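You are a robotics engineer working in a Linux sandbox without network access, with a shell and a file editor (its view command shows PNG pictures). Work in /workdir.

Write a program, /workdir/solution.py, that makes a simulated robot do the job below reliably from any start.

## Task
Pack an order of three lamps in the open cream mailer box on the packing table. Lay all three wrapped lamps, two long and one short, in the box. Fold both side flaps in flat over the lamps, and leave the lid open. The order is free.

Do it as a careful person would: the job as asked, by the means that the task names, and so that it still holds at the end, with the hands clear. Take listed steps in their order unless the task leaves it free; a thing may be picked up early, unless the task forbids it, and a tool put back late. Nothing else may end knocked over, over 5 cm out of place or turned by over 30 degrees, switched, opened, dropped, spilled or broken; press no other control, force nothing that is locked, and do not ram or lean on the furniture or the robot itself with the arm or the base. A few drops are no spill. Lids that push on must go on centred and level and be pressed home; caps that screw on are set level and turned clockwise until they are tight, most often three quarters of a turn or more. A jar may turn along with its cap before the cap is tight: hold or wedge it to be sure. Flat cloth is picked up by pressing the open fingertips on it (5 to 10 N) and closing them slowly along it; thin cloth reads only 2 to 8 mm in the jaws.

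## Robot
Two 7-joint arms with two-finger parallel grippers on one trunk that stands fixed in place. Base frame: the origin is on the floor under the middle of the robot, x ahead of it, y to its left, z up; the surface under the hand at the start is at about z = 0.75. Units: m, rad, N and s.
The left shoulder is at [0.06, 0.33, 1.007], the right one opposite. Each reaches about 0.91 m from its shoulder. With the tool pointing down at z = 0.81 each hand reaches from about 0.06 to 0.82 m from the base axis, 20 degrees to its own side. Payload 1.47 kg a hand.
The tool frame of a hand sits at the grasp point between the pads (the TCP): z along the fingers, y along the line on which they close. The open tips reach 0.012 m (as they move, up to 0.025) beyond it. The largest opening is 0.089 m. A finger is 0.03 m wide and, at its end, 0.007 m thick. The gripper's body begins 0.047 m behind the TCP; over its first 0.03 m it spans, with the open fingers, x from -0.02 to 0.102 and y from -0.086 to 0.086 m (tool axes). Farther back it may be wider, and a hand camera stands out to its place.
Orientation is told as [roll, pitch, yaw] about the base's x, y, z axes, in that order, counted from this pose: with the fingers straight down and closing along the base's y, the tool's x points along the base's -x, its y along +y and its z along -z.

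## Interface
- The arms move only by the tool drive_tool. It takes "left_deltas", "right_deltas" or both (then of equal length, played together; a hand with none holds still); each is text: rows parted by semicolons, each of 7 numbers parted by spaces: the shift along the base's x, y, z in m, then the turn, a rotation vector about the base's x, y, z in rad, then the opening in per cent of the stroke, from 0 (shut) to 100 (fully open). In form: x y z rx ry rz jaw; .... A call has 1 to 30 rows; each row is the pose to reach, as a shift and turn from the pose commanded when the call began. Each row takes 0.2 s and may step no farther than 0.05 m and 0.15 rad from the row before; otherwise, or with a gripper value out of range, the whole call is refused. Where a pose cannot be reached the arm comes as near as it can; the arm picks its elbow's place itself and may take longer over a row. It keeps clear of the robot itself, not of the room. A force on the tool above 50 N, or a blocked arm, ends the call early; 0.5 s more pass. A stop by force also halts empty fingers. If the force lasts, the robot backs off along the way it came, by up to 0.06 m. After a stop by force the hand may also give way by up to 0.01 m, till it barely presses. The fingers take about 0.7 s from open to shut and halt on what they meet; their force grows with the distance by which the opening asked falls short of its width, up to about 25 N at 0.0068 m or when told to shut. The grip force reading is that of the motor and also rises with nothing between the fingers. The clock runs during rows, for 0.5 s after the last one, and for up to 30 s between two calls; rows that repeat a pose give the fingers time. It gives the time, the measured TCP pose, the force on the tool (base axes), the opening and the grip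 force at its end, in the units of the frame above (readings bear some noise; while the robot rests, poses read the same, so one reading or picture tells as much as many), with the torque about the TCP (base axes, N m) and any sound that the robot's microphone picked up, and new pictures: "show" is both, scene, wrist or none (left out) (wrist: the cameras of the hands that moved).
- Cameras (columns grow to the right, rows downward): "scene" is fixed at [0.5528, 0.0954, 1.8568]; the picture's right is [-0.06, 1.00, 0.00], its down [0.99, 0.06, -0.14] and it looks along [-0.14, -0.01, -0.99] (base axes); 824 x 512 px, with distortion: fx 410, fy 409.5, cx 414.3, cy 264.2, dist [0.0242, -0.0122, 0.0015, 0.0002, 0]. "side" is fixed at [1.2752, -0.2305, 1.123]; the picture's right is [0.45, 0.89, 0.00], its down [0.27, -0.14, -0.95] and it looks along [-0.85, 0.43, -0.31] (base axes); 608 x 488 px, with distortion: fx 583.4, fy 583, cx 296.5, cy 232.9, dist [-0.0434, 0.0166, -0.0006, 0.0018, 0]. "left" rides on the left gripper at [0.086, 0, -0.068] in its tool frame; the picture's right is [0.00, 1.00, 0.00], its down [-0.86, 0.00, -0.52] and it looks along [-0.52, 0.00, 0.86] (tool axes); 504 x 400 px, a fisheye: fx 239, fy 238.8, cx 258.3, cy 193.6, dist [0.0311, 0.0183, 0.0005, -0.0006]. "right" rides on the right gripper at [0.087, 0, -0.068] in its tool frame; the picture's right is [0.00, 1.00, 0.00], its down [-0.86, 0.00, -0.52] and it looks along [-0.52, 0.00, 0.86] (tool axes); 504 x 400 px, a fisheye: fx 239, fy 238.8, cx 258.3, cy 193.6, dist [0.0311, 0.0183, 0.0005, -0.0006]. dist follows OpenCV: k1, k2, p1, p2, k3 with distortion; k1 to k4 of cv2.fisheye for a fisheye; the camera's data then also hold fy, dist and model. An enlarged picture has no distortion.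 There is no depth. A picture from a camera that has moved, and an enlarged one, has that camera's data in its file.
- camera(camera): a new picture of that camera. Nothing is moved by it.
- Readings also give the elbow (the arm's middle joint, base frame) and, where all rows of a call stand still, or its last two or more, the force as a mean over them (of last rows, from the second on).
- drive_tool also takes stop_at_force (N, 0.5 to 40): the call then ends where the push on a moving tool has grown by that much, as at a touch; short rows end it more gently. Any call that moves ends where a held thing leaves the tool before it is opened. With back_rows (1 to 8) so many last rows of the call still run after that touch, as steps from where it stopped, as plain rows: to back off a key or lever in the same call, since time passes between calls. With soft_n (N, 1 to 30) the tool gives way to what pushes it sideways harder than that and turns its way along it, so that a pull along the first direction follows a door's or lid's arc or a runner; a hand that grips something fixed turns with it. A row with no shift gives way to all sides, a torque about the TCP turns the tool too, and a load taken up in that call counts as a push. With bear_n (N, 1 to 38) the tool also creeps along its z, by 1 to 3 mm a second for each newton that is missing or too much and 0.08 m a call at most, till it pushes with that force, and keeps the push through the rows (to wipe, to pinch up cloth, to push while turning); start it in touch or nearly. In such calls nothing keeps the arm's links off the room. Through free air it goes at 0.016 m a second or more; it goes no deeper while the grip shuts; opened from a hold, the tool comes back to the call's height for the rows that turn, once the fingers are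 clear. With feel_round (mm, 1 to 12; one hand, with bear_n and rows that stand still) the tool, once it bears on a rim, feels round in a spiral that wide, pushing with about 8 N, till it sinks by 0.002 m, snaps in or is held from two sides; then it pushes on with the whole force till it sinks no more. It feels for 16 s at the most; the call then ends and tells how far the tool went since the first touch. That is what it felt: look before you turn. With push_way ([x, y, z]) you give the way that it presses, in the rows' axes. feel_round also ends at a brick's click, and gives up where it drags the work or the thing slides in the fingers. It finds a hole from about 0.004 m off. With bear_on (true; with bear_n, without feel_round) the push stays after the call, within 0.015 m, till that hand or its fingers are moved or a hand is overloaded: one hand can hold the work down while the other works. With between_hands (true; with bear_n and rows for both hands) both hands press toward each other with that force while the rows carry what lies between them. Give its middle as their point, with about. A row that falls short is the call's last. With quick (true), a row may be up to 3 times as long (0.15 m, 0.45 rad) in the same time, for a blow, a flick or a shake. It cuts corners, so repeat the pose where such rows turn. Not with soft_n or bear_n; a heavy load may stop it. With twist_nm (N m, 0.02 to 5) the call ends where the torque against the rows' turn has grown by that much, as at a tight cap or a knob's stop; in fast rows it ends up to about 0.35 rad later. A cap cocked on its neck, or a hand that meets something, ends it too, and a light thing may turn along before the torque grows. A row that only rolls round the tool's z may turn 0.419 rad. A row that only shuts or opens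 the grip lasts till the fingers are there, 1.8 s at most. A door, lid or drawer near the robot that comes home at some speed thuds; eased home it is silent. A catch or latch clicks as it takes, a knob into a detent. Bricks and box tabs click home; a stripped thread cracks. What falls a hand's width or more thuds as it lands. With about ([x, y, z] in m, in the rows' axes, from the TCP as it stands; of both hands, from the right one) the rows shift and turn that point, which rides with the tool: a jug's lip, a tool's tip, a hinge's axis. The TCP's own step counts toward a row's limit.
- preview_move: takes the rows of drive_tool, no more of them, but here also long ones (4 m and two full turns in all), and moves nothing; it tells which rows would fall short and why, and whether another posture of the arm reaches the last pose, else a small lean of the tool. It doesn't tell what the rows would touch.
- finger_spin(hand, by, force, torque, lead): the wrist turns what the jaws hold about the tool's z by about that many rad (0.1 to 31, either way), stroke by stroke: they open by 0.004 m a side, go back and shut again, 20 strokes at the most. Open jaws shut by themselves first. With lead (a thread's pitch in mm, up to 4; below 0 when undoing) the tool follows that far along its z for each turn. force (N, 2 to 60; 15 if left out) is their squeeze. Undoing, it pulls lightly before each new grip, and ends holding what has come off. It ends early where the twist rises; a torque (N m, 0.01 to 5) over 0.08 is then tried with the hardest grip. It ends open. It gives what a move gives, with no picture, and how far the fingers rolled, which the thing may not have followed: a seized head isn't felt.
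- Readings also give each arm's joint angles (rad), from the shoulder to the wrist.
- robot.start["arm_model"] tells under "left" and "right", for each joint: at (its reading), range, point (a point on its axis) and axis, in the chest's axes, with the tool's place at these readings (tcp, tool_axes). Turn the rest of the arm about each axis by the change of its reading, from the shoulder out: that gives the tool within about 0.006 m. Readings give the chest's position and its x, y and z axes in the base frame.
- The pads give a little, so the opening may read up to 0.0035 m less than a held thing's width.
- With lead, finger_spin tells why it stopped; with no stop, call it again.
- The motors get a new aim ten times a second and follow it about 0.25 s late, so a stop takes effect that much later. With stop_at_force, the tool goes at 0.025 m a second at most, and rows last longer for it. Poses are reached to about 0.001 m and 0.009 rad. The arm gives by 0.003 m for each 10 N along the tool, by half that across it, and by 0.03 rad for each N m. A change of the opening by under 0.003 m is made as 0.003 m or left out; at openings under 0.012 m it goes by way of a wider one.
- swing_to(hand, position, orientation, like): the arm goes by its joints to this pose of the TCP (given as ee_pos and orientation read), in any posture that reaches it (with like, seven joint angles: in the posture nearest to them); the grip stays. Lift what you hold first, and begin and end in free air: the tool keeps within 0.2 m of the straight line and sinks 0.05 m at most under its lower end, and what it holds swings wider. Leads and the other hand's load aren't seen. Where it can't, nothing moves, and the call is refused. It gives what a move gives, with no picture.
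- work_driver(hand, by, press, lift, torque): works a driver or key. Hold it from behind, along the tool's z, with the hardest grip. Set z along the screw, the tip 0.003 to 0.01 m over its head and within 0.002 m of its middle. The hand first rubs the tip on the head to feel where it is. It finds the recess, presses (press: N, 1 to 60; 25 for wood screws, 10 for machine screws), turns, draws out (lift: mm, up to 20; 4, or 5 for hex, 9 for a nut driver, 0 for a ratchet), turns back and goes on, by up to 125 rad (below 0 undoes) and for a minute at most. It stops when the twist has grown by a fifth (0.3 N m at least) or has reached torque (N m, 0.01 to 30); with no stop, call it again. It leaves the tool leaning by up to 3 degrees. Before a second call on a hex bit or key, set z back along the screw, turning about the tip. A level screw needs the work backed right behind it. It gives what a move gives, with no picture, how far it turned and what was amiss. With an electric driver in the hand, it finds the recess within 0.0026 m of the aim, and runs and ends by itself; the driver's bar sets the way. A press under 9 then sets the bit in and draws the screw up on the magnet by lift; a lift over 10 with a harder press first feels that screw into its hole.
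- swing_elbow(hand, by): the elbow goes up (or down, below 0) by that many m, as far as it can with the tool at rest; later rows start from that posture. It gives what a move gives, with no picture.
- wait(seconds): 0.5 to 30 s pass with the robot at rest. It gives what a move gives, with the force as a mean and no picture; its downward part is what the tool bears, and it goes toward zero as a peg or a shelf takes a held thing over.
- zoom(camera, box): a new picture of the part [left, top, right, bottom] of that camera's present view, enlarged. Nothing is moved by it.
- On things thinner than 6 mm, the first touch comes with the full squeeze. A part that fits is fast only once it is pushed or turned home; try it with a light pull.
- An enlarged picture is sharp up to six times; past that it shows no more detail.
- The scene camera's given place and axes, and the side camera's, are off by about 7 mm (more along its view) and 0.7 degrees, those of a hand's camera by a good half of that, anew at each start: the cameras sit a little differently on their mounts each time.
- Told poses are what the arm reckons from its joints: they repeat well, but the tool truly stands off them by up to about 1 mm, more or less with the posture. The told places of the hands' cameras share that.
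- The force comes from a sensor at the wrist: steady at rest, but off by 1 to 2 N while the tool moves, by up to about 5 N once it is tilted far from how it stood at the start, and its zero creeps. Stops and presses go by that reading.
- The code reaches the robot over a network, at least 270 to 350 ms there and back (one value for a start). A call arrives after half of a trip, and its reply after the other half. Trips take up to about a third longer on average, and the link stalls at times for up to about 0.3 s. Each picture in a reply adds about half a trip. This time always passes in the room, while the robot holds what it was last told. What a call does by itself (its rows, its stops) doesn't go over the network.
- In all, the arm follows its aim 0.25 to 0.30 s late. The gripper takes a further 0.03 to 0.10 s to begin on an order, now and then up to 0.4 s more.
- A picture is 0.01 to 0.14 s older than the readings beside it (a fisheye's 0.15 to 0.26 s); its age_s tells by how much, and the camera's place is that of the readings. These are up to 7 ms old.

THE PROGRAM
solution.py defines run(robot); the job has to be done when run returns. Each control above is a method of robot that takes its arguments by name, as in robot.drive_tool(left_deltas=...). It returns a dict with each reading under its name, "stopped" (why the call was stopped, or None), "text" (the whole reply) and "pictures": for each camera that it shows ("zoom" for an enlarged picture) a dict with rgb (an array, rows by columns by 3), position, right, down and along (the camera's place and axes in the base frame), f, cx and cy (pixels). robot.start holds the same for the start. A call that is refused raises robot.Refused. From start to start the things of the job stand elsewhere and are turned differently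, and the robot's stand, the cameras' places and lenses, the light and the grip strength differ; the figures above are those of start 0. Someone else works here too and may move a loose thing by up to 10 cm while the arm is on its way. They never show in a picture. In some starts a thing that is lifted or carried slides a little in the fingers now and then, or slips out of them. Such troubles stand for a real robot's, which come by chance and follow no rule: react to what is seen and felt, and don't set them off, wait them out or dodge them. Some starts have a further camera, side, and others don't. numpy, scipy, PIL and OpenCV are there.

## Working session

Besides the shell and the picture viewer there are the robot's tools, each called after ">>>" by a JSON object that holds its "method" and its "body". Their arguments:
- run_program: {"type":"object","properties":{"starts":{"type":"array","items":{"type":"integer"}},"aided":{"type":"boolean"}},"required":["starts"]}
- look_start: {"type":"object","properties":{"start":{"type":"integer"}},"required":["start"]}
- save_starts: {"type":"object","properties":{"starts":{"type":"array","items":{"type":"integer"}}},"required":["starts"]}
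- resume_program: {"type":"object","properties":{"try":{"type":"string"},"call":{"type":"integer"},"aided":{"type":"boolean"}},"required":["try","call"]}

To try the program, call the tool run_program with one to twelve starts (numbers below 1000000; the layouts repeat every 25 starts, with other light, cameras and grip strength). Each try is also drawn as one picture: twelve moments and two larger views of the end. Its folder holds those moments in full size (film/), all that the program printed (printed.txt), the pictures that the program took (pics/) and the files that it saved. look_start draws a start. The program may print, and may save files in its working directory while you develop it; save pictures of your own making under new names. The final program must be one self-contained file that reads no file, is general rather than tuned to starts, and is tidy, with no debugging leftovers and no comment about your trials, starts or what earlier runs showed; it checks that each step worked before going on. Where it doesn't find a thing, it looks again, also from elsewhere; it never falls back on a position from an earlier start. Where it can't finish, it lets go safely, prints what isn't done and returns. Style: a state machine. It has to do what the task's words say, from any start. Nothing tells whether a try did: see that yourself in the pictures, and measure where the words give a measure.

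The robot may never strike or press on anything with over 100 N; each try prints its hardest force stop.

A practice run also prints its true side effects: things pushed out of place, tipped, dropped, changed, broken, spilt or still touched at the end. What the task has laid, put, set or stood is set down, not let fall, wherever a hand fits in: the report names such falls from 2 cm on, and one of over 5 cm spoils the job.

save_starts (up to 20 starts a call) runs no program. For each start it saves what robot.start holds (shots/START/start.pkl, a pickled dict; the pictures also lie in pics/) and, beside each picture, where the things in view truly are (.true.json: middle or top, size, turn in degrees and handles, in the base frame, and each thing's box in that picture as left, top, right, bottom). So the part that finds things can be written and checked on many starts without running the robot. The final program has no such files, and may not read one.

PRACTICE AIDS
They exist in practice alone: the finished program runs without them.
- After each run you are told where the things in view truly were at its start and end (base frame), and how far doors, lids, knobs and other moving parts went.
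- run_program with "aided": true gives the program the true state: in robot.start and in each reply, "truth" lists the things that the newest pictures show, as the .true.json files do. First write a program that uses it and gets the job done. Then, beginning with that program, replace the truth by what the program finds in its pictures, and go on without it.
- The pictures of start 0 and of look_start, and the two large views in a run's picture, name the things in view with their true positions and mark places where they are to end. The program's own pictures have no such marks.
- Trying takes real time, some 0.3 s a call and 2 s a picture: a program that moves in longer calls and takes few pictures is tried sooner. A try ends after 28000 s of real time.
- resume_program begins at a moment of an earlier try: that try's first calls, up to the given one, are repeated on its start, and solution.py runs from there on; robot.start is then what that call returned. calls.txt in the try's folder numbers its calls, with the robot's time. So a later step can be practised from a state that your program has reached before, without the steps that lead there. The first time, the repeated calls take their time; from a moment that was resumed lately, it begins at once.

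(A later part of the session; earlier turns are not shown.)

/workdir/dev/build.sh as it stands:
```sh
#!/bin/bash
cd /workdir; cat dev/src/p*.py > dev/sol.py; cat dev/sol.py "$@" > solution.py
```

>>> {"method": "run_program", "body": {"starts": [4224,5000,5101,5202,5303,5404,5505,5606,5707,5808,5909,6010]}}

```text
start 4224: the program ran to its end; ended at 352 s after 165 calls; force stops 0; side effects: none; picture: runs/028_start4224/film.png
truly, at the start (base frame, m): long wrapped lamp middle [0.404, 0.012, 0.771], turned -130.0 degrees; mailer box top [0.767, 0.129, 0.753], turned -8.0 degrees; long wrapped lamp middle [0.363, -0.176, 0.771], turned -28.0 degrees; short wrapped lamp middle [0.359, 0.258, 0.771], turned 110.0 degrees; mailer box right flap middle [0.879, 0.116, 0.843], turned to 110.0 degrees (shut 0.0, open 180.0); mailer box left flap middle [0.656, 0.146, 0.843], turned to 110.0 degrees (shut 0.0, open 180.0); blue bin middle [0.649, -0.282, 0.815], turned -96.0 degrees; large bubble wrap sheet middle [0.661, -0.284, 0.774], its own corners [[0.535, -0.173, 0.793], [0.506, -0.364, 0.786], [0.799, -0.394, 0.789], [0.809, -0.202, 0.789]], 89% lying open; small bubble wrap sheet middle [0.649, -0.283, 0.755], its own corners [[0.512, -0.185, 0.755], [0.497, -0.356, 0.755], [0.786, -0.382, 0.755], [0.801, -0.211, 0.755]], 100% lying open; small bubble wrap sheet middle [0.657, -0.282, 0.76], its own corners [[0.522, -0.181, 0.76], [0.504, -0.352, 0.76], [0.792, -0.383, 0.76], [0.81, -0.212, 0.76]], 100% lying open; small bubble wrap sheet middle [0.667, -0.284, 0.765], its own corners [[0.531, -0.185, 0.765], [0.515, -0.356, 0.765], [0.803, -0.384, 0.764], [0.82, -0.212, 0.765]], 100% lying open
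truly, at the end (base frame, m): long wrapped lamp middle [0.745, 0.064, 0.774], turned -95.0 degrees; mailer box top [0.748, 0.129, 0.753], turned -8.0 degrees; long wrapped lamp middle [0.765, 0.187, 0.774], turned -106.0 degrees; short wrapped lamp middle [0.739, 0.125, 0.774], turned 81.0 degrees; mailer box right flap middle [0.81, 0.122, 0.808], turned to -0.0 degrees (shut 0.0, open 180.0); mailer box left flap middle [0.686, 0.14, 0.808], turned to -0.0 degrees (shut 0.0, open 180.0); white weighing tray middle [0.545, 0.608, 0.762], turned -90.0 degrees; green pass sticker middle [0.5, 0.701, 0.751], turned -90.0 degrees; green pass sticker middle [0.55, 0.705, 0.751], turned -80.0 degrees; sticker sheet middle [0.55, 0.705, 0.75], turned -86.0 degrees
truly, parts that move: mailer box right flap turns from 0 (shut) to 180 (open) degrees: 110 at the start, -0 to 110.2 on the way, -0 at the end; mailer box left flap turns from 0 (shut) to 180 (open) degrees: 110 at the start, -0 to 110.8 on the way, -0 at the end; mailer box lid turns from 0 (shut) to 180 (open) degrees: 180.9 at the start, 180.9 to 182.2 on the way, 182.2 at the end; mailer box tuck flap turns from 90 (shut) to 0 (open) degrees: 68 at the start, 67.9 to 68 on the way, 67.9 at the end
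All three lamps lie in the box, both side flaps are folded in, and the lid is open.

start 5000: the program ran to its end; ended at 327 s after 152 calls; force stops 0; side effects: none; picture: runs/028_start5000/film.png
truly, at the start (base frame, m): long wrapped lamp middle [0.404, -0.033, 0.771], turned 39.0 degrees; mailer box top [0.751, 0.201, 0.753], turned -163.0 degrees; long wrapped lamp middle [0.242, -0.014, 0.771], turned -140.0 degrees; short wrapped lamp middle [0.404, 0.234, 0.771], turned -168.0 degrees; mailer box right flap middle [0.644, 0.165, 0.843], turned to 110.0 degrees (shut 0.0, open 180.0); mailer box left flap middle [0.859, 0.232, 0.843], turned to 110.0 degrees (shut 0.0, open 180.0); blue bin middle [0.649, -0.332, 0.815], turned -96.0 degrees; large bubble wrap sheet middle [0.661, -0.334, 0.774], its own corners [[0.535, -0.223, 0.793], [0.506, -0.414, 0.786], [0.799, -0.444, 0.789], [0.809, -0.252, 0.789]], 89% lying open; small bubble wrap sheet middle [0.649, -0.333, 0.755], its own corners [[0.512, -0.235, 0.755], [0.497, -0.406, 0.755], [0.786, -0.432, 0.755], [0.801, -0.261, 0.755]], 100% lying open; small bubble wrap sheet middle [0.657, -0.332, 0.76], its own corners [[0.522, -0.231, 0.76], [0.504, -0.402, 0.76], [0.792, -0.433, 0.76], [0.81, -0.262, 0.76]], 100% lying open; small bubble wrap sheet middle [0.667, -0.334, 0.765], its own corners [[0.531, -0.235, 0.765], [0.515, -0.406, 0.765], [0.803, -0.434, 0.764], [0.82, -0.262, 0.765]], 100% lying open; mailer box lid middle [0.804, 0.029, 0.81], turned to 180.9 degrees (shut 0.0, open 180.0); mailer box tuck flap middle [0.832, -0.06, 0.824], turned to 68.0 degrees (shut 90.0, open 0.0)
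truly, at the end (base frame, m): long wrapped lamp middle [0.732, 0.266, 0.774], turned 104.0 degrees; mailer box top [0.751, 0.201, 0.753], turned -163.0 degrees; long wrapped lamp middle [0.774, 0.143, 0.774], turned -70.0 degrees; short wrapped lamp middle [0.75, 0.207, 0.774], turned -75.0 degrees; mailer box right flap middle [0.692, 0.18, 0.808], turned to -0.0 degrees (shut 0.0, open 180.0); mailer box left flap middle [0.812, 0.217, 0.808], turned to -0.0 degrees (shut 0.0, open 180.0); white weighing tray middle [0.545, 0.558, 0.762], turned -90.0 degrees; green pass sticker middle [0.5, 0.651, 0.751], turned -90.0 degrees; green pass sticker middle [0.55, 0.655, 0.751], turned -80.0 degrees; sticker sheet middle [0.55, 0.655, 0.75], turned -86.0 degrees
truly, parts that move: mailer box right flap turns from 0 (shut) to 180 (open) degrees: 110 at the start, -0 to 110.1 on the way, -0 at the end; mailer box left flap turns from 0 (shut) to 180 (open) degrees: 110 at the start, -0 to 110.1 on the way, -0 at the end; mailer box lid turns from 0 (shut) to 180 (open) degrees: 180.9 at the start, 180.9 to 182 on the way, 182 at the end; mailer box tuck flap turns from 90 (shut) to 0 (open) degrees: 68 at the start, 67.9 to 68 on the way, 67.9 at the end
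All three lamps lie in the box, both side flaps are folded in, and the lid is open.

start 5101: the program ran to its end; ended at 452 s after 193 calls; force stops 0; side effects: none; picture: runs/028_start5101/film.png
truly, at the start (base frame, m): long wrapped lamp middle [0.335, -0.101, 0.771], turned -156.0 degrees; mailer box top [0.827, 0.004, 0.753], turned 86.0 degrees; long wrapped lamp middle [0.345, -0.271, 0.771], turned 92.0 degrees; short wrapped lamp middle [0.478, 0.189, 0.771], turned 65.0 degrees; mailer box right flap middle [0.832, 0.116, 0.843], turned to 110.0 degrees (shut 0.0, open 180.0); mailer box left flap middle [0.817, -0.108, 0.843], turned to 110.0 degrees (shut 0.0, open 180.0); mailer box tuck flap middle [0.554, 0.022, 0.824], turned to 68.0 degrees (shut 90.0, open 0.0); mailer box lid middle [0.647, 0.016, 0.81], turned to 180.9 degrees (shut 0.0, open 180.0); blue bin middle [0.699, -0.332, 0.815], turned -96.0 degrees; large bubble wrap sheet middle [0.711, -0.334, 0.774], its own corners [[0.585, -0.223, 0.793], [0.556, -0.414, 0.786], [0.849, -0.444, 0.789], [0.859, -0.252, 0.789]], 89% lying open; small bubble wrap sheet middle [0.699, -0.333, 0.755], its own corners [[0.562, -0.235, 0.755], [0.547, -0.406, 0.755], [0.836, -0.432, 0.755], [0.851, -0.261, 0.755]], 100% lying open; small bubble wrap sheet middle [0.707, -0.332, 0.76], its own corners [[0.572, -0.231, 0.76], [0.554, -0.402, 0.76], [0.842, -0.433, 0.76], [0.86, -0.262, 0.76]], 100% lying open; small bubble wrap sheet middle [0.717, -0.334, 0.765], its own corners [[0.581, -0.235, 0.765], [0.565, -0.406, 0.765], [0.853, -0.434, 0.764], [0.87, -0.262, 0.765]], 100% lying open
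truly, at the end (base frame, m): long wrapped lamp middle [0.759, 0.004, 0.774], turned 177.0 degrees; mailer box top [0.824, 0.002, 0.753], turned 85.0 degrees; long wrapped lamp middle [0.886, 0.012, 0.774], turned -1.0 degrees; short wrapped lamp middle [0.823, 0.012, 0.774], turned -7.0 degrees; mailer box right flap middle [0.827, 0.064, 0.808], turned to -0.0 degrees (shut 0.0, open 180.0); mailer box left flap middle [0.817, -0.061, 0.808], turned to -0.0 degrees (shut 0.0, open 180.0); white weighing tray middle [0.595, 0.558, 0.762], turned -90.0 degrees
truly, parts that move: mailer box right flap turns from 0 (shut) to 180 (open) degrees: 110 at the start, -0 to 115.1 on the way, -0 at the end; mailer box left flap turns from 0 (shut) to 180 (open) degrees: 110 at the start, -0 to 110.1 on the way, -0 at the end; mailer box tuck flap turns from 90 (shut) to 0 (open) degrees: 68 at the start, 67.9 to 68 on the way, 67.9 at the end; mailer box lid turns from 0 (shut) to 180 (open) degrees: 180.9 at the start, 180.9 to 183.7 on the way, 183.7 at the end
All three lamps lie in the box, both side flaps are folded in, and the lid is open.

start 5202: the program ran to its end; ended at 336 s after 153 calls; force stops 0; side effects: none; picture: runs/028_start5202/film.png
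truly, at the start (base frame, m): long wrapped lamp middle [0.325, 0.059, 0.771], turned 108.0 degrees; mailer box top [0.654, 0.213, 0.753], turned -150.0 degrees; long wrapped lamp middle [0.397, -0.202, 0.771], turned 151.0 degrees; short wrapped lamp middle [0.357, 0.183, 0.771], turned -131.0 degrees; mailer box right flap middle [0.558, 0.154, 0.843], turned to 110.0 degrees (shut 0.0, open 180.0); mailer box left flap middle [0.753, 0.268, 0.843], turned to 110.0 degrees (shut 0.0, open 180.0); mailer box lid middle [0.745, 0.057, 0.81], turned to 180.9 degrees (shut 0.0, open 180.0); mailer box tuck flap middle [0.792, -0.023, 0.824], turned to 68.0 degrees (shut 90.0, open 0.0); mailer box middle [0.654, 0.213, 0.78], turned -150.0 degrees; white weighing tray middle [0.595, 0.558, 0.762], turned -90.0 degrees; blue bin middle [0.699, -0.332, 0.815], turned -96.0 degrees
truly, at the end (base frame, m): long wrapped lamp middle [0.621, 0.266, 0.774], turned 122.0 degrees; mailer box top [0.655, 0.211, 0.753], turned -150.0 degrees; long wrapped lamp middle [0.689, 0.159, 0.774], turned 119.0 degrees; short wrapped lamp middle [0.654, 0.215, 0.774], turned 119.0 degrees; mailer box right flap middle [0.602, 0.178, 0.808], turned to -0.0 degrees (shut 0.0, open 180.0); mailer box left flap middle [0.711, 0.241, 0.808], turned to -0.0 degrees (shut 0.0, open 180.0); green pass sticker middle [0.55, 0.651, 0.751], turned -90.0 degrees; white weighing tray middle [0.595, 0.558, 0.762], turned -90.0 degrees
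truly, parts that move: mailer box right flap turns from 0 (shut) to 180 (open) degrees: 110 at the start, -0 to 110.1 on the way, -0 at the end; mailer box left flap turns from 0 (shut) to 180 (open) degrees: 110 at the start, -0 to 110.1 on the way, -0 at the end; mailer box lid turns from 0 (shut) to 180 (open) degrees: 180.9 at the start, 180.9 to 182.6 on the way, 182.6 at the end; mailer box tuck flap turns from 90 (shut) to 0 (open) degrees: 68 at the start, 67.9 to 68 on the way, 67.9 at the end
All three lamps lie in the box, both side flaps are folded in, and the lid is open.

start 5303: the program ran to its end; ended at 347 s after 154 calls; force stops 0; side effects: none; picture: runs/028_start5303/film.png
truly, at the start (base frame, m): long wrapped lamp middle [0.535, -0.042, 0.771], turned -149.0 degrees; mailer box top [0.755, -0.013, 0.753], turned 41.0 degrees; long wrapped lamp middle [0.382, -0.337, 0.771], turned -93.0 degrees; short wrapped lamp middle [0.307, 0.213, 0.771], turned -115.0 degrees; mailer box right flap middle [0.838, 0.063, 0.843], turned to 110.0 degrees (shut 0.0, open 180.0); mailer box left flap middle [0.669, -0.086, 0.843], turned to 110.0 degrees (shut 0.0, open 180.0); mailer box tuck flap middle [0.573, 0.191, 0.824], turned to 68.0 degrees (shut 90.0, open 0.0); mailer box lid middle [0.636, 0.122, 0.81], turned to 180.9 degrees (shut 0.0, open 180.0); blue bin middle [0.699, -0.382, 0.815], turned -96.0 degrees; white weighing tray middle [0.595, 0.508, 0.762], turned -90.0 degrees
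truly, at the end (base frame, m): long wrapped lamp middle [0.717, 0.04, 0.774], turned -54.0 degrees; mailer box top [0.755, -0.014, 0.753], turned 41.0 degrees; long wrapped lamp middle [0.803, -0.053, 0.774], turned -45.0 degrees; short wrapped lamp middle [0.745, -0.015, 0.774], turned 130.0 degrees; mailer box right flap middle [0.801, 0.03, 0.808], turned to -0.0 degrees (shut 0.0, open 180.0); mailer box left flap middle [0.707, -0.054, 0.808], turned to -0.0 degrees (shut 0.0, open 180.0); green pass sticker middle [0.55, 0.601, 0.751], turned -90.0 degrees; white weighing tray middle [0.595, 0.508, 0.762], turned -90.0 degrees; parcel scale tare button middle [0.538, 0.74, 0.769], slid to -0.0 (shut 0.0, open 0.002); green pass sticker middle [0.6, 0.605, 0.751], turned -80.0 degrees; sticker sheet middle [0.6, 0.605, 0.75], turned -86.0 degrees
truly, parts that move: mailer box right flap turns from 0 (shut) to 180 (open) degrees: 110 at the start, -0 to 110.1 on the way, -0 at the end; mailer box left flap turns from 0 (shut) to 180 (open) degrees: 110 at the start, -0 to 110.1 on the way, -0 at the end; mailer box tuck flap turns from 90 (shut) to 0 (open) degrees: 68 at the start, 67.9 to 68 on the way, 67.9 at the end; mailer box lid turns from 0 (shut) to 180 (open) degrees: 180.9 at the start, 180.9 to 182.1 on the way, 182.1 at the end; parcel scale tare button slides from 0 (shut) to 2 (open) mm: -0 at the start, -0 to -0 on the way, -0 at the end
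All three lamps lie in the box, both side flaps are folded in, and the lid is open.

start 5404: the program ran to its end; ended at 415 s after 178 calls; force stops 0; side effects: none; picture: runs/028_start5404/film.png
truly, at the start (base frame, m): long wrapped lamp middle [0.379, 0.012, 0.771], turned -95.0 degrees; mailer box top [0.853, 0.097, 0.753], turned 85.0 degrees; long wrapped lamp middle [0.398, -0.414, 0.771], turned -1.0 degrees; short wrapped lamp middle [0.428, 0.259, 0.771], turned -17.0 degrees; mailer box right flap middle [0.861, 0.209, 0.843], turned to 110.0 degrees (shut 0.0, open 180.0); mailer box left flap middle [0.84, -0.015, 0.843], turned to 110.0 degrees (shut 0.0, open 180.0); mailer box tuck flap middle [0.581, 0.122, 0.824], turned to 68.0 degrees (shut 90.0, open 0.0); mailer box lid middle [0.674, 0.113, 0.81], turned to 180.9 degrees (shut 0.0, open 180.0); blue bin middle [0.699, -0.382, 0.815], turned -96.0 degrees; large bubble wrap sheet middle [0.711, -0.384, 0.774], its own corners [[0.585, -0.273, 0.793], [0.556, -0.464, 0.786], [0.849, -0.494, 0.789], [0.859, -0.302, 0.789]], 89% lying open; small bubble wrap sheet middle [0.699, -0.383, 0.755], its own corners [[0.562, -0.285, 0.755], [0.547, -0.456, 0.755], [0.836, -0.482, 0.755], [0.851, -0.311, 0.755]], 100% lying open
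truly, at the end (base frame, m): long wrapped lamp middle [0.784, 0.1, 0.774], turned 174.0 degrees; mailer box top [0.851, 0.096, 0.753], turned 85.0 degrees; long wrapped lamp middle [0.844, 0.078, 0.774], turned -5.0 degrees; short wrapped lamp middle [0.908, 0.077, 0.774], turned -16.0 degrees; mailer box right flap middle [0.855, 0.158, 0.808], turned to -0.0 degrees (shut 0.0, open 180.0); mailer box left flap middle [0.843, 0.033, 0.808], turned to -0.0 degrees (shut 0.0, open 180.0); green pass sticker middle [0.55, 0.601, 0.751], turned -90.0 degrees; white weighing tray middle [0.595, 0.508, 0.762], turned -90.0 degrees; parcel scale tare button middle [0.538, 0.74, 0.769], slid to -0.0 (shut 0.0, open 0.002); green pass sticker middle [0.6, 0.605, 0.751], turned -80.0 degrees; sticker sheet middle [0.6, 0.605, 0.75], turned -86.0 degrees
truly, parts that move: mailer box right flap turns from 0 (shut) to 180 (open) degrees: 110 at the start, -0 to 111.8 on the way, -0 at the end; mailer box left flap turns from 0 (shut) to 180 (open) degrees: 110 at the start, -0 to 110.1 on the way, -0 at the end; mailer box tuck flap turns from 90 (shut) to 0 (open) degrees: 68 at the start, 67.9 to 68 on the way, 67.9 at the end; mailer box lid turns from 0 (shut) to 180 (open) degrees: 180.9 at the start, 180.9 to 183.1 on the way, 183.1 at the end; parcel scale tare button slides from 0 (shut) to 2 (open) mm: -0 at the start, -0 to -0 on the way, -0 at the end
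All three lamps lie in the box, both side flaps are folded in, and the lid is open.

start 5505: the program ran to its end; ended at 390 s after 172 calls; force stops 0; side effects: none; picture: runs/028_start5505/film.png
truly, at the start (base frame, m): long wrapped lamp middle [0.325, -0.007, 0.771], turned 42.0 degrees; mailer box top [0.706, 0.202, 0.753], turned 151.0 degrees; long wrapped lamp middle [0.625, -0.076, 0.771], turned 102.0 degrees; short wrapped lamp middle [0.322, 0.2, 0.771], turned 41.0 degrees; mailer box right flap middle [0.607, 0.255, 0.843], turned to 110.0 degrees (shut 0.0, open 180.0); mailer box left flap middle [0.803, 0.145, 0.843], turned to 110.0 degrees (shut 0.0, open 180.0); mailer box tuck flap middle [0.573, -0.037, 0.824], turned to 68.0 degrees (shut 90.0, open 0.0); mailer box lid middle [0.618, 0.045, 0.81], turned to 180.9 degrees (shut 0.0, open 180.0); white weighing tray middle [0.595, 0.558, 0.762], turned -90.0 degrees
truly, at the end (base frame, m): long wrapped lamp middle [0.676, 0.142, 0.774], turned 62.0 degrees; mailer box top [0.706, 0.202, 0.753], turned 151.0 degrees; long wrapped lamp middle [0.74, 0.25, 0.774], turned 60.0 degrees; short wrapped lamp middle [0.705, 0.195, 0.774], turned 59.0 degrees; mailer box right flap middle [0.65, 0.23, 0.808], turned to -0.0 degrees (shut 0.0, open 180.0); mailer box left flap middle [0.76, 0.169, 0.808], turned to -0.0 degrees (shut 0.0, open 180.0); green pass sticker middle [0.55, 0.651, 0.751], turned -90.0 degrees; white weighing tray middle [0.595, 0.558, 0.762], turned -90.0 degrees
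truly, parts that move: mailer box right flap turns from 0 (shut) to 180 (open) degrees: 110 at the start, -0 to 110.4 on the way, -0 at the end; mailer box left flap turns from 0 (shut) to 180 (open) degrees: 110 at the start, -0 to 110.1 on the way, -0 at the end; mailer box tuck flap turns from 90 (shut) to 0 (open) degrees: 68 at the start, 67.9 to 68 on the way, 67.9 at the end; mailer box lid turns from 0 (shut) to 180 (open) degrees: 180.9 at the start, 180.9 to 182.8 on the way, 182.8 at the end
All three lamps lie in the box, both side flaps are folded in, and the lid is open.

start 5606: the program ran to its end; ended at 345 s after 152 calls; force stops 0; side effects: none; picture: runs/028_start5606/film.png
truly, at the start (base frame, m): long wrapped lamp middle [0.419, 0.13, 0.771], turned -176.0 degrees; mailer box top [0.643, 0.035, 0.753], turned -101.0 degrees; long wrapped lamp middle [0.305, -0.221, 0.771], turned -110.0 degrees; short wrapped lamp middle [0.24, 0.102, 0.771], turned -103.0 degrees; mailer box right flap middle [0.623, -0.076, 0.843], turned to 110.0 degrees (shut 0.0, open 180.0); mailer box left flap middle [0.668, 0.145, 0.843], turned to 110.0 degrees (shut 0.0, open 180.0); blue bin middle [0.649, -0.382, 0.815], turned -96.0 degrees; large bubble wrap sheet middle [0.661, -0.384, 0.774], its own corners [[0.535, -0.273, 0.793], [0.506, -0.464, 0.786], [0.799, -0.494, 0.789], [0.809, -0.302, 0.789]], 89% lying open; small bubble wrap sheet middle [0.649, -0.383, 0.755], its own corners [[0.512, -0.285, 0.755], [0.497, -0.456, 0.755], [0.786, -0.482, 0.755], [0.801, -0.311, 0.755]], 100% lying open; small bubble wrap sheet middle [0.657, -0.382, 0.76], its own corners [[0.522, -0.281, 0.76], [0.504, -0.452, 0.76], [0.792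, -0.483, 0.76], [0.81, -0.312, 0.76]], 100% lying open; mailer box middle [0.643, 0.035, 0.78], turned -101.0 degrees; small bubble wrap sheet middle [0.667, -0.384, 0.765], its own corners [[0.531, -0.285, 0.765], [0.515, -0.456, 0.765], [0.803, -0.484, 0.764], [0.82, -0.312, 0.765]], 100% lying open
truly, at the end (base frame, m): long wrapped lamp middle [0.577, 0.051, 0.774], turned 166.0 degrees; mailer box top [0.643, 0.035, 0.753], turned -101.0 degrees; long wrapped lamp middle [0.7, 0.02, 0.774], turned -16.0 degrees; short wrapped lamp middle [0.636, 0.036, 0.774], turned -13.0 degrees; mailer box right flap middle [0.633, -0.027, 0.808], turned to -0.0 degrees (shut 0.0, open 180.0); mailer box left flap middle [0.658, 0.096, 0.808], turned to -0.0 degrees (shut 0.0, open 180.0); green pass sticker middle [0.5, 0.601, 0.751], turned -90.0 degrees; white weighing tray middle [0.545, 0.508, 0.762], turned -90.0 degrees; green pass sticker middle [0.55, 0.605, 0.751], turned -80.0 degrees; sticker sheet middle [0.55, 0.605, 0.75], turned -86.0 degrees; green pass sticker middle [0.6, 0.608, 0.751], turned -70.0 degrees
truly, parts that move: mailer box right flap turns from 0 (shut) to 180 (open) degrees: 110 at the start, -0 to 110.1 on the way, -0 at the end; mailer box left flap turns from 0 (shut) to 180 (open) degrees: 110 at the start, -0 to 110.1 on the way, -0 at the end; parcel scale tare button slides from 0 (shut) to 2 (open) mm: -0 at the start, -0 to -0 on the way, -0 at the end; mailer box lid turns from 0 (shut) to 180 (open) degrees: 180.9 at the start, 180.9 to 181.9 on the way, 181.9 at the end; mailer box tuck flap turns from 90 (shut) to 0 (open) degrees: 68 at the start, 67.9 to 68 on the way, 67.9 at the end
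All three lamps lie in the box, both side flaps are folded in, and the lid is open.

start 5707: the program ran to its end; ended at 389 s after 178 calls; force stops 0; side effects: none; picture: runs/028_start5707/film.png
truly, at the start (base frame, m): long wrapped lamp middle [0.489, -0.033, 0.771], turned -157.0 degrees; mailer box top [0.764, 0.077, 0.753], turned 122.0 degrees; long wrapped lamp middle [0.303, -0.106, 0.771], turned 67.0 degrees; short wrapped lamp middle [0.459, 0.23, 0.771], turned -54.0 degrees; mailer box right flap middle [0.702, 0.171, 0.843], turned to 110.0 degrees (shut 0.0, open 180.0); mailer box left flap middle [0.822, -0.02, 0.843], turned to 110.0 degrees (shut 0.0, open 180.0); mailer box tuck flap middle [0.533, -0.07, 0.824], turned to 68.0 degrees (shut 90.0, open 0.0); mailer box lid middle [0.612, -0.019, 0.81], turned to 180.9 degrees (shut 0.0, open 180.0); blue bin middle [0.699, -0.332, 0.815], turned -96.0 degrees; large bubble wrap sheet middle [0.711, -0.334, 0.774], its own corners [[0.585, -0.223, 0.793], [0.556, -0.414, 0.786], [0.849, -0.444, 0.789], [0.859, -0.252, 0.789]], 89% lying open; small bubble wrap sheet middle [0.699, -0.333, 0.755], its own corners [[0.562, -0.235, 0.755], [0.547, -0.406, 0.755], [0.836, -0.432, 0.755], [0.851, -0.261, 0.755]], 100% lying open; small bubble wrap sheet middle [0.707, -0.332, 0.76], its own corners [[0.572, -0.231, 0.76], [0.554, -0.402, 0.76], [0.842, -0.433, 0.76], [0.86, -0.262, 0.76]], 100% lying open; small bubble wrap sheet middle [0.717, -0.334, 0.765], its own corners [[0.581, -0.235, 0.765], [0.565, -0.406, 0.765], [0.853, -0.434, 0.764], [0.87, -0.262, 0.765]], 100% lying open
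truly, at the end (base frame, m): long wrapped lamp middle [0.71, 0.037, 0.774], turned -146.0 degrees; mailer box top [0.764, 0.076, 0.753], turned 122.0 degrees; long wrapped lamp middle [0.817, 0.1, 0.774], turned 32.0 degrees; short wrapped lamp middle [0.758, 0.069, 0.774], turned -150.0 degrees; mailer box right flap middle [0.729, 0.128, 0.808], turned to -0.0 degrees (shut 0.0, open 180.0); mailer box left flap middle [0.796, 0.021, 0.808], turned to -0.0 degrees (shut 0.0, open 180.0); white weighing tray middle [0.595, 0.558, 0.762], turned -90.0 degrees
truly, parts that move: mailer box right flap turns from 0 (shut) to 180 (open) degrees: 110 at the start, -0 to 110.2 on the way, -0 at the end; mailer box left flap turns from 0 (shut) to 180 (open) degrees: 110 at the start, -0 to 110.1 on the way, -0 at the end; mailer box tuck flap turns from 90 (shut) to 0 (open) degrees: 68 at the start, 67.9 to 68 on the way, 67.9 at the end; mailer box lid turns from 0 (shut) to 180 (open) degrees: 180.9 at the start, 180.9 to 182.5 on the way, 182.5 at the end
All three lamps lie in the box, both side flaps are folded in, and the lid is open.

start 5808: the program ran to its end; ended at 393 s after 177 calls; force stops 0; side effects: none; picture: runs/028_start5808/film.png
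truly, at the start (base frame, m): long wrapped lamp middle [0.478, 0.052, 0.771], turned 17.0 degrees; mailer box top [0.684, 0.136, 0.753], turned 63.0 degrees; long wrapped lamp middle [0.345, -0.293, 0.771], turned -131.0 degrees; short wrapped lamp middle [0.491, 0.414, 0.771], turned -79.0 degrees; mailer box right flap middle [0.732, 0.238, 0.843], turned to 110.0 degrees (shut 0.0, open 180.0); mailer box left flap middle [0.632, 0.036, 0.843], turned to 110.0 degrees (shut 0.0, open 180.0); mailer box tuck flap middle [0.439, 0.258, 0.824], turned to 68.0 degrees (shut 90.0, open 0.0); mailer box lid middle [0.523, 0.216, 0.81], turned to 180.9 degrees (shut 0.0, open 180.0); blue bin middle [0.7, -0.282, 0.815], turned -96.0 degrees; mailer box middle [0.684, 0.136, 0.78], turned 63.0 degrees; large bubble wrap sheet middle [0.711, -0.284, 0.774], its own corners [[0.585, -0.173, 0.793], [0.556, -0.364, 0.786], [0.849, -0.394, 0.789], [0.859, -0.202, 0.789]], 89% lying open; small bubble wrap sheet middle [0.699, -0.283, 0.755], its own corners [[0.562, -0.185, 0.755], [0.547, -0.356, 0.755], [0.836, -0.382, 0.755], [0.851, -0.21, 0.755]], 100% lying open; small bubble wrap sheet middle [0.707, -0.282, 0.76], its own corners [[0.572, -0.181, 0.76], [0.554, -0.352, 0.76], [0.842, -0.383, 0.76], [0.86, -0.212, 0.76]], 100% lying open; small bubble wrap sheet middle [0.717, -0.284, 0.765], its own corners [[0.581, -0.185, 0.765], [0.565, -0.356, 0.765], [0.853, -0.383, 0.764], [0.87, -0.212, 0.765]], 100% lying open
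truly, at the end (base frame, m): long wrapped lamp middle [0.625, 0.17, 0.774], turned 151.0 degrees; mailer box top [0.685, 0.137, 0.753], turned 63.0 degrees; long wrapped lamp middle [0.741, 0.12, 0.774], turned -21.0 degrees; short wrapped lamp middle [0.681, 0.143, 0.774], turned -28.0 degrees; mailer box right flap middle [0.711, 0.194, 0.808], turned to -0.0 degrees (shut 0.0, open 180.0); mailer box left flap middle [0.654, 0.082, 0.808], turned to -0.0 degrees (shut 0.0, open 180.0); mailer box tuck flap middle [0.44, 0.26, 0.817], turned to 67.9 degrees (shut 90.0, open 0.0); white weighing tray middle [0.595, 0.608, 0.762], turned -90.0 degrees; green pass sticker middle [0.55, 0.701, 0.751], turned -90.0 degrees
truly, parts that move: mailer box right flap turns from 0 (shut) to 180 (open) degrees: 110 at the start, -0 to 110.9 on the way, -0 at the end; mailer box left flap turns from 0 (shut) to 180 (open) degrees: 110 at the start, -0 to 111.3 on the way, -0 at the end; mailer box tuck flap turns from 90 (shut) to 0 (open) degrees: 68 at the start, 67.9 to 68 on the way, 67.9 at the end; mailer box lid turns from 0 (shut) to 180 (open) degrees: 180.9 at the start, 180.9 to 183 on the way, 183 at the end; parcel scale tare button slides from 0 (shut) to 2 (open) mm: -0 at the start, -0 to -0 on the way, -0 at the end
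All three lamps lie in the box, both side flaps are folded in, and the lid is open.

start 5909: the program ran to its end; ended at 409 s after 180 calls; force stops 0; side effects: none; picture: runs/028_start5909/film.png
truly, at the start (base frame, m): long wrapped lamp middle [0.326, 0.099, 0.771], turned -42.0 degrees; mailer box top [0.786, 0.084, 0.753], turned -14.0 degrees; long wrapped lamp middle [0.432, -0.217, 0.771], turned 0.0 degrees; short wrapped lamp middle [0.491, 0.125, 0.771], turned 43.0 degrees; mailer box right flap middle [0.896, 0.058, 0.843], turned to 110.0 degrees (shut 0.0, open 180.0); mailer box left flap middle [0.678, 0.114, 0.843], turned to 110.0 degrees (shut 0.0, open 180.0); blue bin middle [0.699, -0.332, 0.815], turned -96.0 degrees; large bubble wrap sheet middle [0.711, -0.334, 0.774], its own corners [[0.585, -0.223, 0.793], [0.556, -0.414, 0.786], [0.849, -0.444, 0.789], [0.859, -0.252, 0.789]], 89% lying open; small bubble wrap sheet middle [0.699, -0.333, 0.755], its own corners [[0.562, -0.235, 0.755], [0.547, -0.406, 0.755], [0.836, -0.432, 0.755], [0.851, -0.261, 0.755]], 100% lying open; small bubble wrap sheet middle [0.707, -0.332, 0.76], its own corners [[0.572, -0.231, 0.76], [0.554, -0.402, 0.76], [0.842, -0.433, 0.76], [0.86, -0.262, 0.76]], 100% lying open
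truly, at the end (base frame, m): long wrapped lamp middle [0.807, 0.146, 0.774], turned 72.0 degrees; mailer box top [0.786, 0.082, 0.753], turned -15.0 degrees; long wrapped lamp middle [0.8, 0.078, 0.774], turned 76.0 degrees; short wrapped lamp middle [0.773, 0.018, 0.774], turned 74.0 degrees; mailer box right flap middle [0.847, 0.068, 0.808], turned to -0.0 degrees (shut 0.0, open 180.0); mailer box left flap middle [0.725, 0.1, 0.808], turned to -0.0 degrees (shut 0.0, open 180.0); green pass sticker middle [0.55, 0.651, 0.751], turned -90.0 degrees; white weighing tray middle [0.595, 0.558, 0.762], turned -90.0 degrees
truly, parts that move: mailer box right flap turns from 0 (shut) to 180 (open) degrees: 110 at the start, -0 to 110.1 on the way, -0 at the end; mailer box left flap turns from 0 (shut) to 180 (open) degrees: 110 at the start, -0 to 111.7 on the way, -0 at the end; mailer box lid turns from 0 (shut) to 180 (open) degrees: 180.9 at the start, 180.9 to 182.9 on the way, 182.9 at the end; mailer box tuck flap turns from 90 (shut) to 0 (open) degrees: 68 at the start, 67.9 to 68 on the way, 67.9 at the end
All three lamps lie in the box, both side flaps are folded in, and the lid is open.

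start 6010: the program ran to its end; ended at 411 s after 185 calls; force stops 0; side effects: none; picture: runs/028_start6010/film.png
truly, at the start (base frame, m): long wrapped lamp middle [0.323, -0.106, 0.771], turned 73.0 degrees; mailer box top [0.833, 0.049, 0.753], turned -129.0 degrees; long wrapped lamp middle [0.345, -0.344, 0.771], turned -112.0 degrees; short wrapped lamp middle [0.509, 0.305, 0.771], turned 115.0 degrees; mailer box right flap middle [0.765, -0.04, 0.843], turned to 110.0 degrees (shut 0.0, open 180.0); mailer box left flap middle [0.905, 0.135, 0.843], turned to 110.0 degrees (shut 0.0, open 180.0); blue bin middle [0.65, -0.282, 0.815], turned -96.0 degrees
truly, at the end (base frame, m): long wrapped lamp middle [0.887, 0.017, 0.774], turned 148.0 degrees; mailer box top [0.833, 0.051, 0.753], turned -129.0 degrees; long wrapped lamp middle [0.825, 0.045, 0.774], turned -36.0 degrees; short wrapped lamp middle [0.783, 0.094, 0.774], turned 138.0 degrees; mailer box right flap middle [0.796, 0.0, 0.808], turned to -0.0 degrees (shut 0.0, open 180.0); mailer box left flap middle [0.874, 0.098, 0.808], turned to -0.0 degrees (shut 0.0, open 180.0); white weighing tray middle [0.545, 0.608, 0.762], turned -90.0 degrees; green pass sticker middle [0.5, 0.701, 0.751], turned -90.0 degrees; green pass sticker middle [0.55, 0.705, 0.751], turned -80.0 degrees; sticker sheet middle [0.55, 0.705, 0.75], turned -86.0 degrees
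truly, parts that move: mailer box right flap turns from 0 (shut) to 180 (open) degrees: 110 at the start, -0 to 112.3 on the way, -0 at the end; mailer box left flap turns from 0 (shut) to 180 (open) degrees: 110 at the start, -0 to 110.1 on the way, -0 at the end; mailer box lid turns from 0 (shut) to 180 (open) degrees: 180.9 at the start, 180.9 to 182.7 on the way, 182.7 at the end; mailer box tuck flap turns from 90 (shut) to 0 (open) degrees: 68 at the start, 67.9 to 68 on the way, 67.9 at the end
All three lamps lie in the box, both side flaps are folded in, and the lid is open.
```

```bash
cd /workdir && ls runs/028_start6010 runs/028_start6010/film; cat dev/mont.py
```

```text
runs/028_start6010:
calls.txt
film
film.png
pics
printed.txt
solution.py

runs/028_start6010/film:
00_0s.png
01_18s.png
02_43s.png
03_82s.png
04_100s.png
05_127s.png
06_154s.png
07_197s.png
08_238s.png
09_283s.png
10_360s.png
11_411s.png
import sys,cv2,numpy as np
def montage(files,out,cols,w,labels=None):
    ims=[]
    for i,f in enumerate(files):
        im=cv2.imread(f) if isinstance(f,str) else f
        h=int(im.shape[0]*w/im.shape[1])
        im=cv2.resize(im,(w,h),interpolation=cv2.INTER_AREA if w<im.shape[1] else cv2.INTER_CUBIC)
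        if labels: cv2.putText(im,str(labels[i]),(5,20),0,0.6,(0,255,255),2)
        ims.append(im)
    H=max(i.shape[0] for i in ims)
    rows=(len(ims)+cols-1)//cols
    M=np.zeros((rows*H,cols*w,3),np.uint8)
    for i,im in enumerate(ims):
        M[(i//cols)*H:(i//cols)*H+im.shape[0],(i%cols)*w:(i%cols+1)*w]=im
    cv2.imwrite(out,M)
if __name__=='__main__':
    montage(sys.argv[4:],sys.argv[1],int(sys.argv[2]),int(sys.argv[3]),[f.split('/')[-1][:-4] for f in sys.argv[4:]])
```

View /workdir/runs/028_start5505/film.png

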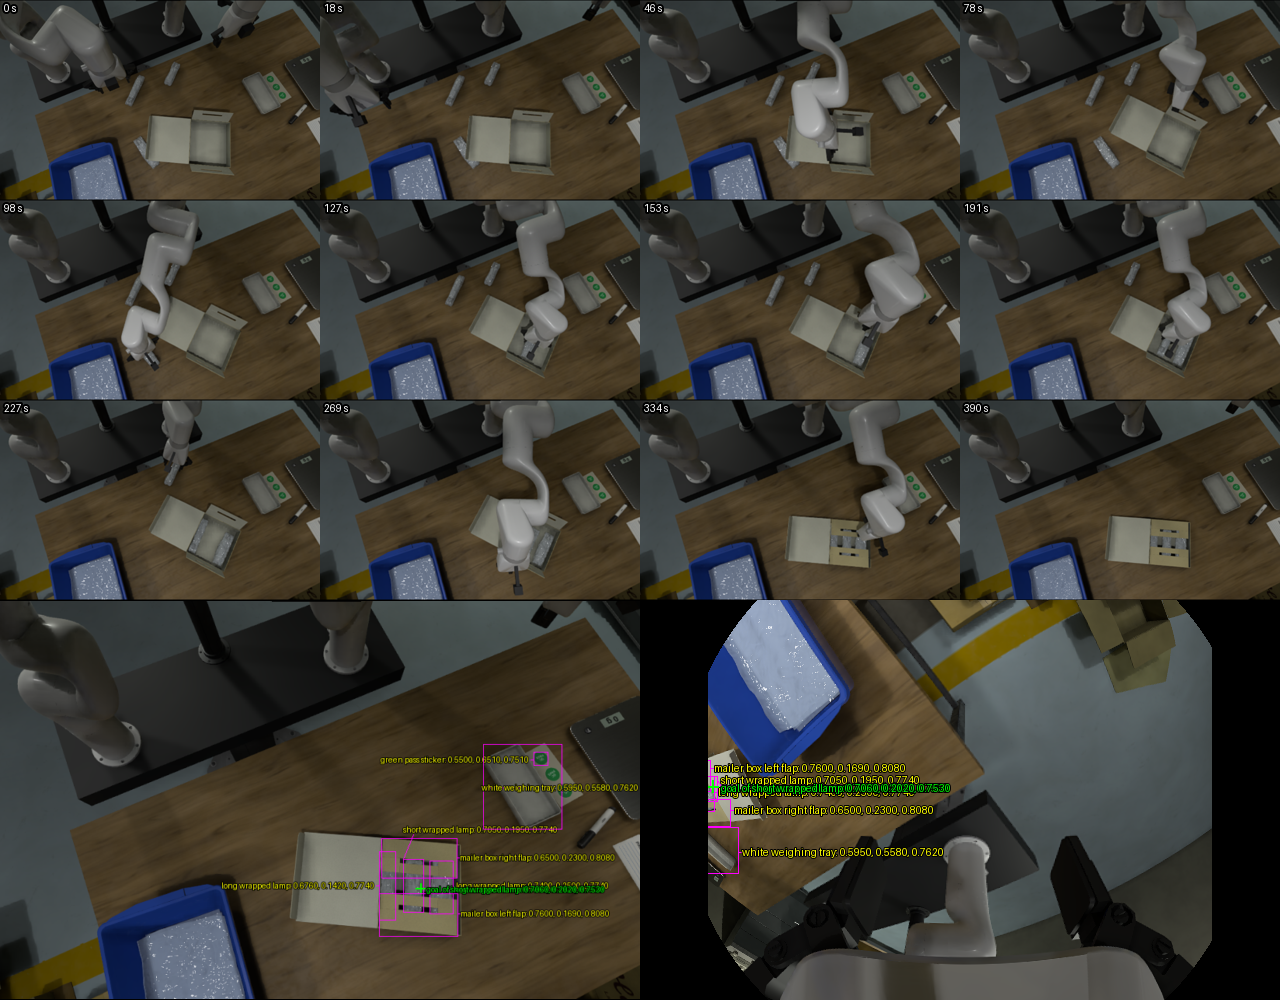

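```bash
cd /workdir; (cat dev/dbg.py dev/fault.py; echo "SEED=0; FAULTS=dict(cover=1)") > dev/tail.py; bash dev/build.sh dev/tail.py; tail -2 runs/026_start53/solution.py
```

```text
    finally: _pk.dump(p.shots,open('shots.pkl','wb'))
SEED=0; FAULTS=dict(cover=1); DROP_AT=(0.3,1.15)
```

>>> {"method": "run_program", "body": {"starts": [53,58], "aided": true}}

```text
start 53: the program ran to its end; ended at 961 s after 378 calls; force stops 0; side effects: none; picture: runs/029_start53/film.png
truly, at the start (base frame, m): long wrapped lamp middle [0.535, -0.042, 0.771], turned -149.0 degrees; mailer box top [0.755, -0.013, 0.753], turned 41.0 degrees; long wrapped lamp middle [0.382, -0.337, 0.771], turned -93.0 degrees; short wrapped lamp middle [0.307, 0.213, 0.771], turned -115.0 degrees; mailer box right flap middle [0.838, 0.063, 0.843], turned to 110.0 degrees (shut 0.0, open 180.0); mailer box left flap middle [0.669, -0.086, 0.843], turned to 110.0 degrees (shut 0.0, open 180.0); mailer box tuck flap middle [0.573, 0.191, 0.824], turned to 68.0 degrees (shut 90.0, open 0.0); mailer box lid middle [0.636, 0.122, 0.81], turned to 180.9 degrees (shut 0.0, open 180.0); blue bin middle [0.699, -0.382, 0.815], turned -96.0 degrees
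truly, at the end (base frame, m): long wrapped lamp middle [0.756, -0.009, 0.774], turned -50.0 degrees; mailer box top [0.754, -0.011, 0.753], turned 41.0 degrees; long wrapped lamp middle [0.801, -0.052, 0.774], turned -46.0 degrees; short wrapped lamp middle [0.716, 0.04, 0.774], turned -55.0 degrees; mailer box right flap middle [0.799, 0.033, 0.808], turned to -0.0 degrees (shut 0.0, open 180.0); mailer box left flap middle [0.705, -0.051, 0.808], turned to -0.0 degrees (shut 0.0, open 180.0); green pass sticker middle [0.55, 0.601, 0.751], turned -90.0 degrees; white weighing tray middle [0.595, 0.508, 0.762], turned -90.0 degrees; green pass sticker middle [0.6, 0.605, 0.751], turned -80.0 degrees; sticker sheet middle [0.6, 0.605, 0.75], turned -86.0 degrees
truly, parts that move: mailer box right flap turns from 0 (shut) to 180 (open) degrees: 110 at the start, -0 to 110.2 on the way, -0 at the end; mailer box left flap turns from 0 (shut) to 180 (open) degrees: 110 at the start, -0 to 117.3 on the way, -0 at the end; mailer box tuck flap turns from 90 (shut) to 0 (open) degrees: 68 at the start, 67.8 to 68 on the way, 67.8 at the end; mailer box lid turns from 0 (shut) to 180 (open) degrees: 180.9 at the start, 180.9 to 184.5 on the way, 184.5 at the end; parcel scale tare button slides from 0 (shut) to 2 (open) mm: -0 at the start, -0 to -0 on the way, -0 at the end
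survey: the thin long lamp is not to be seen
survey: the thin long lamp is not to be seen
survey: the thin long lamp is not to be seen
survey: the thin long lamp is not to be seen
All three lamps lie in the box, both side flaps are folded in, and the lid is open.

start 58: the program ran to its end; ended at 896 s after 356 calls; force stops 0; side effects: none; picture: runs/029_start58/film.png
truly, at the start (base frame, m): long wrapped lamp middle [0.478, 0.052, 0.771], turned 17.0 degrees; mailer box top [0.684, 0.136, 0.753], turned 63.0 degrees; long wrapped lamp middle [0.345, -0.293, 0.771], turned -131.0 degrees; short wrapped lamp middle [0.491, 0.414, 0.771], turned -79.0 degrees; mailer box right flap middle [0.732, 0.238, 0.843], turned to 110.0 degrees (shut 0.0, open 180.0); mailer box left flap middle [0.632, 0.036, 0.843], turned to 110.0 degrees (shut 0.0, open 180.0); mailer box tuck flap middle [0.439, 0.257, 0.824], turned to 68.0 degrees (shut 90.0, open 0.0); mailer box lid middle [0.523, 0.216, 0.81], turned to 180.9 degrees (shut 0.0, open 180.0); mailer box middle [0.684, 0.136, 0.78], turned 63.0 degrees; white weighing tray middle [0.595, 0.608, 0.762], turned -90.0 degrees
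truly, at the end (base frame, m): long wrapped lamp middle [0.682, 0.142, 0.774], turned 152.0 degrees; mailer box top [0.684, 0.137, 0.753], turned 64.0 degrees; long wrapped lamp middle [0.738, 0.11, 0.774], turned 148.0 degrees; short wrapped lamp middle [0.626, 0.169, 0.774], turned -28.0 degrees; mailer box right flap middle [0.709, 0.194, 0.808], turned to -0.0 degrees (shut 0.0, open 180.0); mailer box left flap middle [0.654, 0.082, 0.808], turned to -0.0 degrees (shut 0.0, open 180.0); mailer box tuck flap middle [0.438, 0.258, 0.814], turned to 67.9 degrees (shut 90.0, open 0.0); white weighing tray middle [0.595, 0.608, 0.762], turned -90.0 degrees; green pass sticker middle [0.55, 0.701, 0.751], turned -90.0 degrees
truly, parts that move: mailer box right flap turns from 0 (shut) to 180 (open) degrees: 110 at the start, -0 to 111 on the way, -0 at the end; mailer box left flap turns from 0 (shut) to 180 (open) degrees: 110 at the start, -0 to 112.1 on the way, -0 at the end; mailer box tuck flap turns from 90 (shut) to 0 (open) degrees: 68 at the start, 67.9 to 68 on the way, 67.9 at the end; mailer box lid turns from 0 (shut) to 180 (open) degrees: 180.9 at the start, 180.9 to 183.7 on the way, 183.7 at the end; parcel scale tare button slides from 0 (shut) to 2 (open) mm: -0 at the start, -0 to -0 on the way, -0 at the end
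survey: the thin long lamp is not to be seen
survey: the thin long lamp is not to be seen
survey: the thin long lamp is not to be seen
survey: the thin long lamp is not to be seen
All three lamps lie in the box, both side flaps are folded in, and the lid is open.
```

```bash
cd /workdir && (cat dev/dbg.py dev/fault.py; echo "SEED=3; FAULTS=dict(lamp=1,box=1,drop=1); DROP_AT=(0.0,1.1)") > dev/tail.py; bash dev/build.sh dev/tail.py
```

```text
(no output)
```

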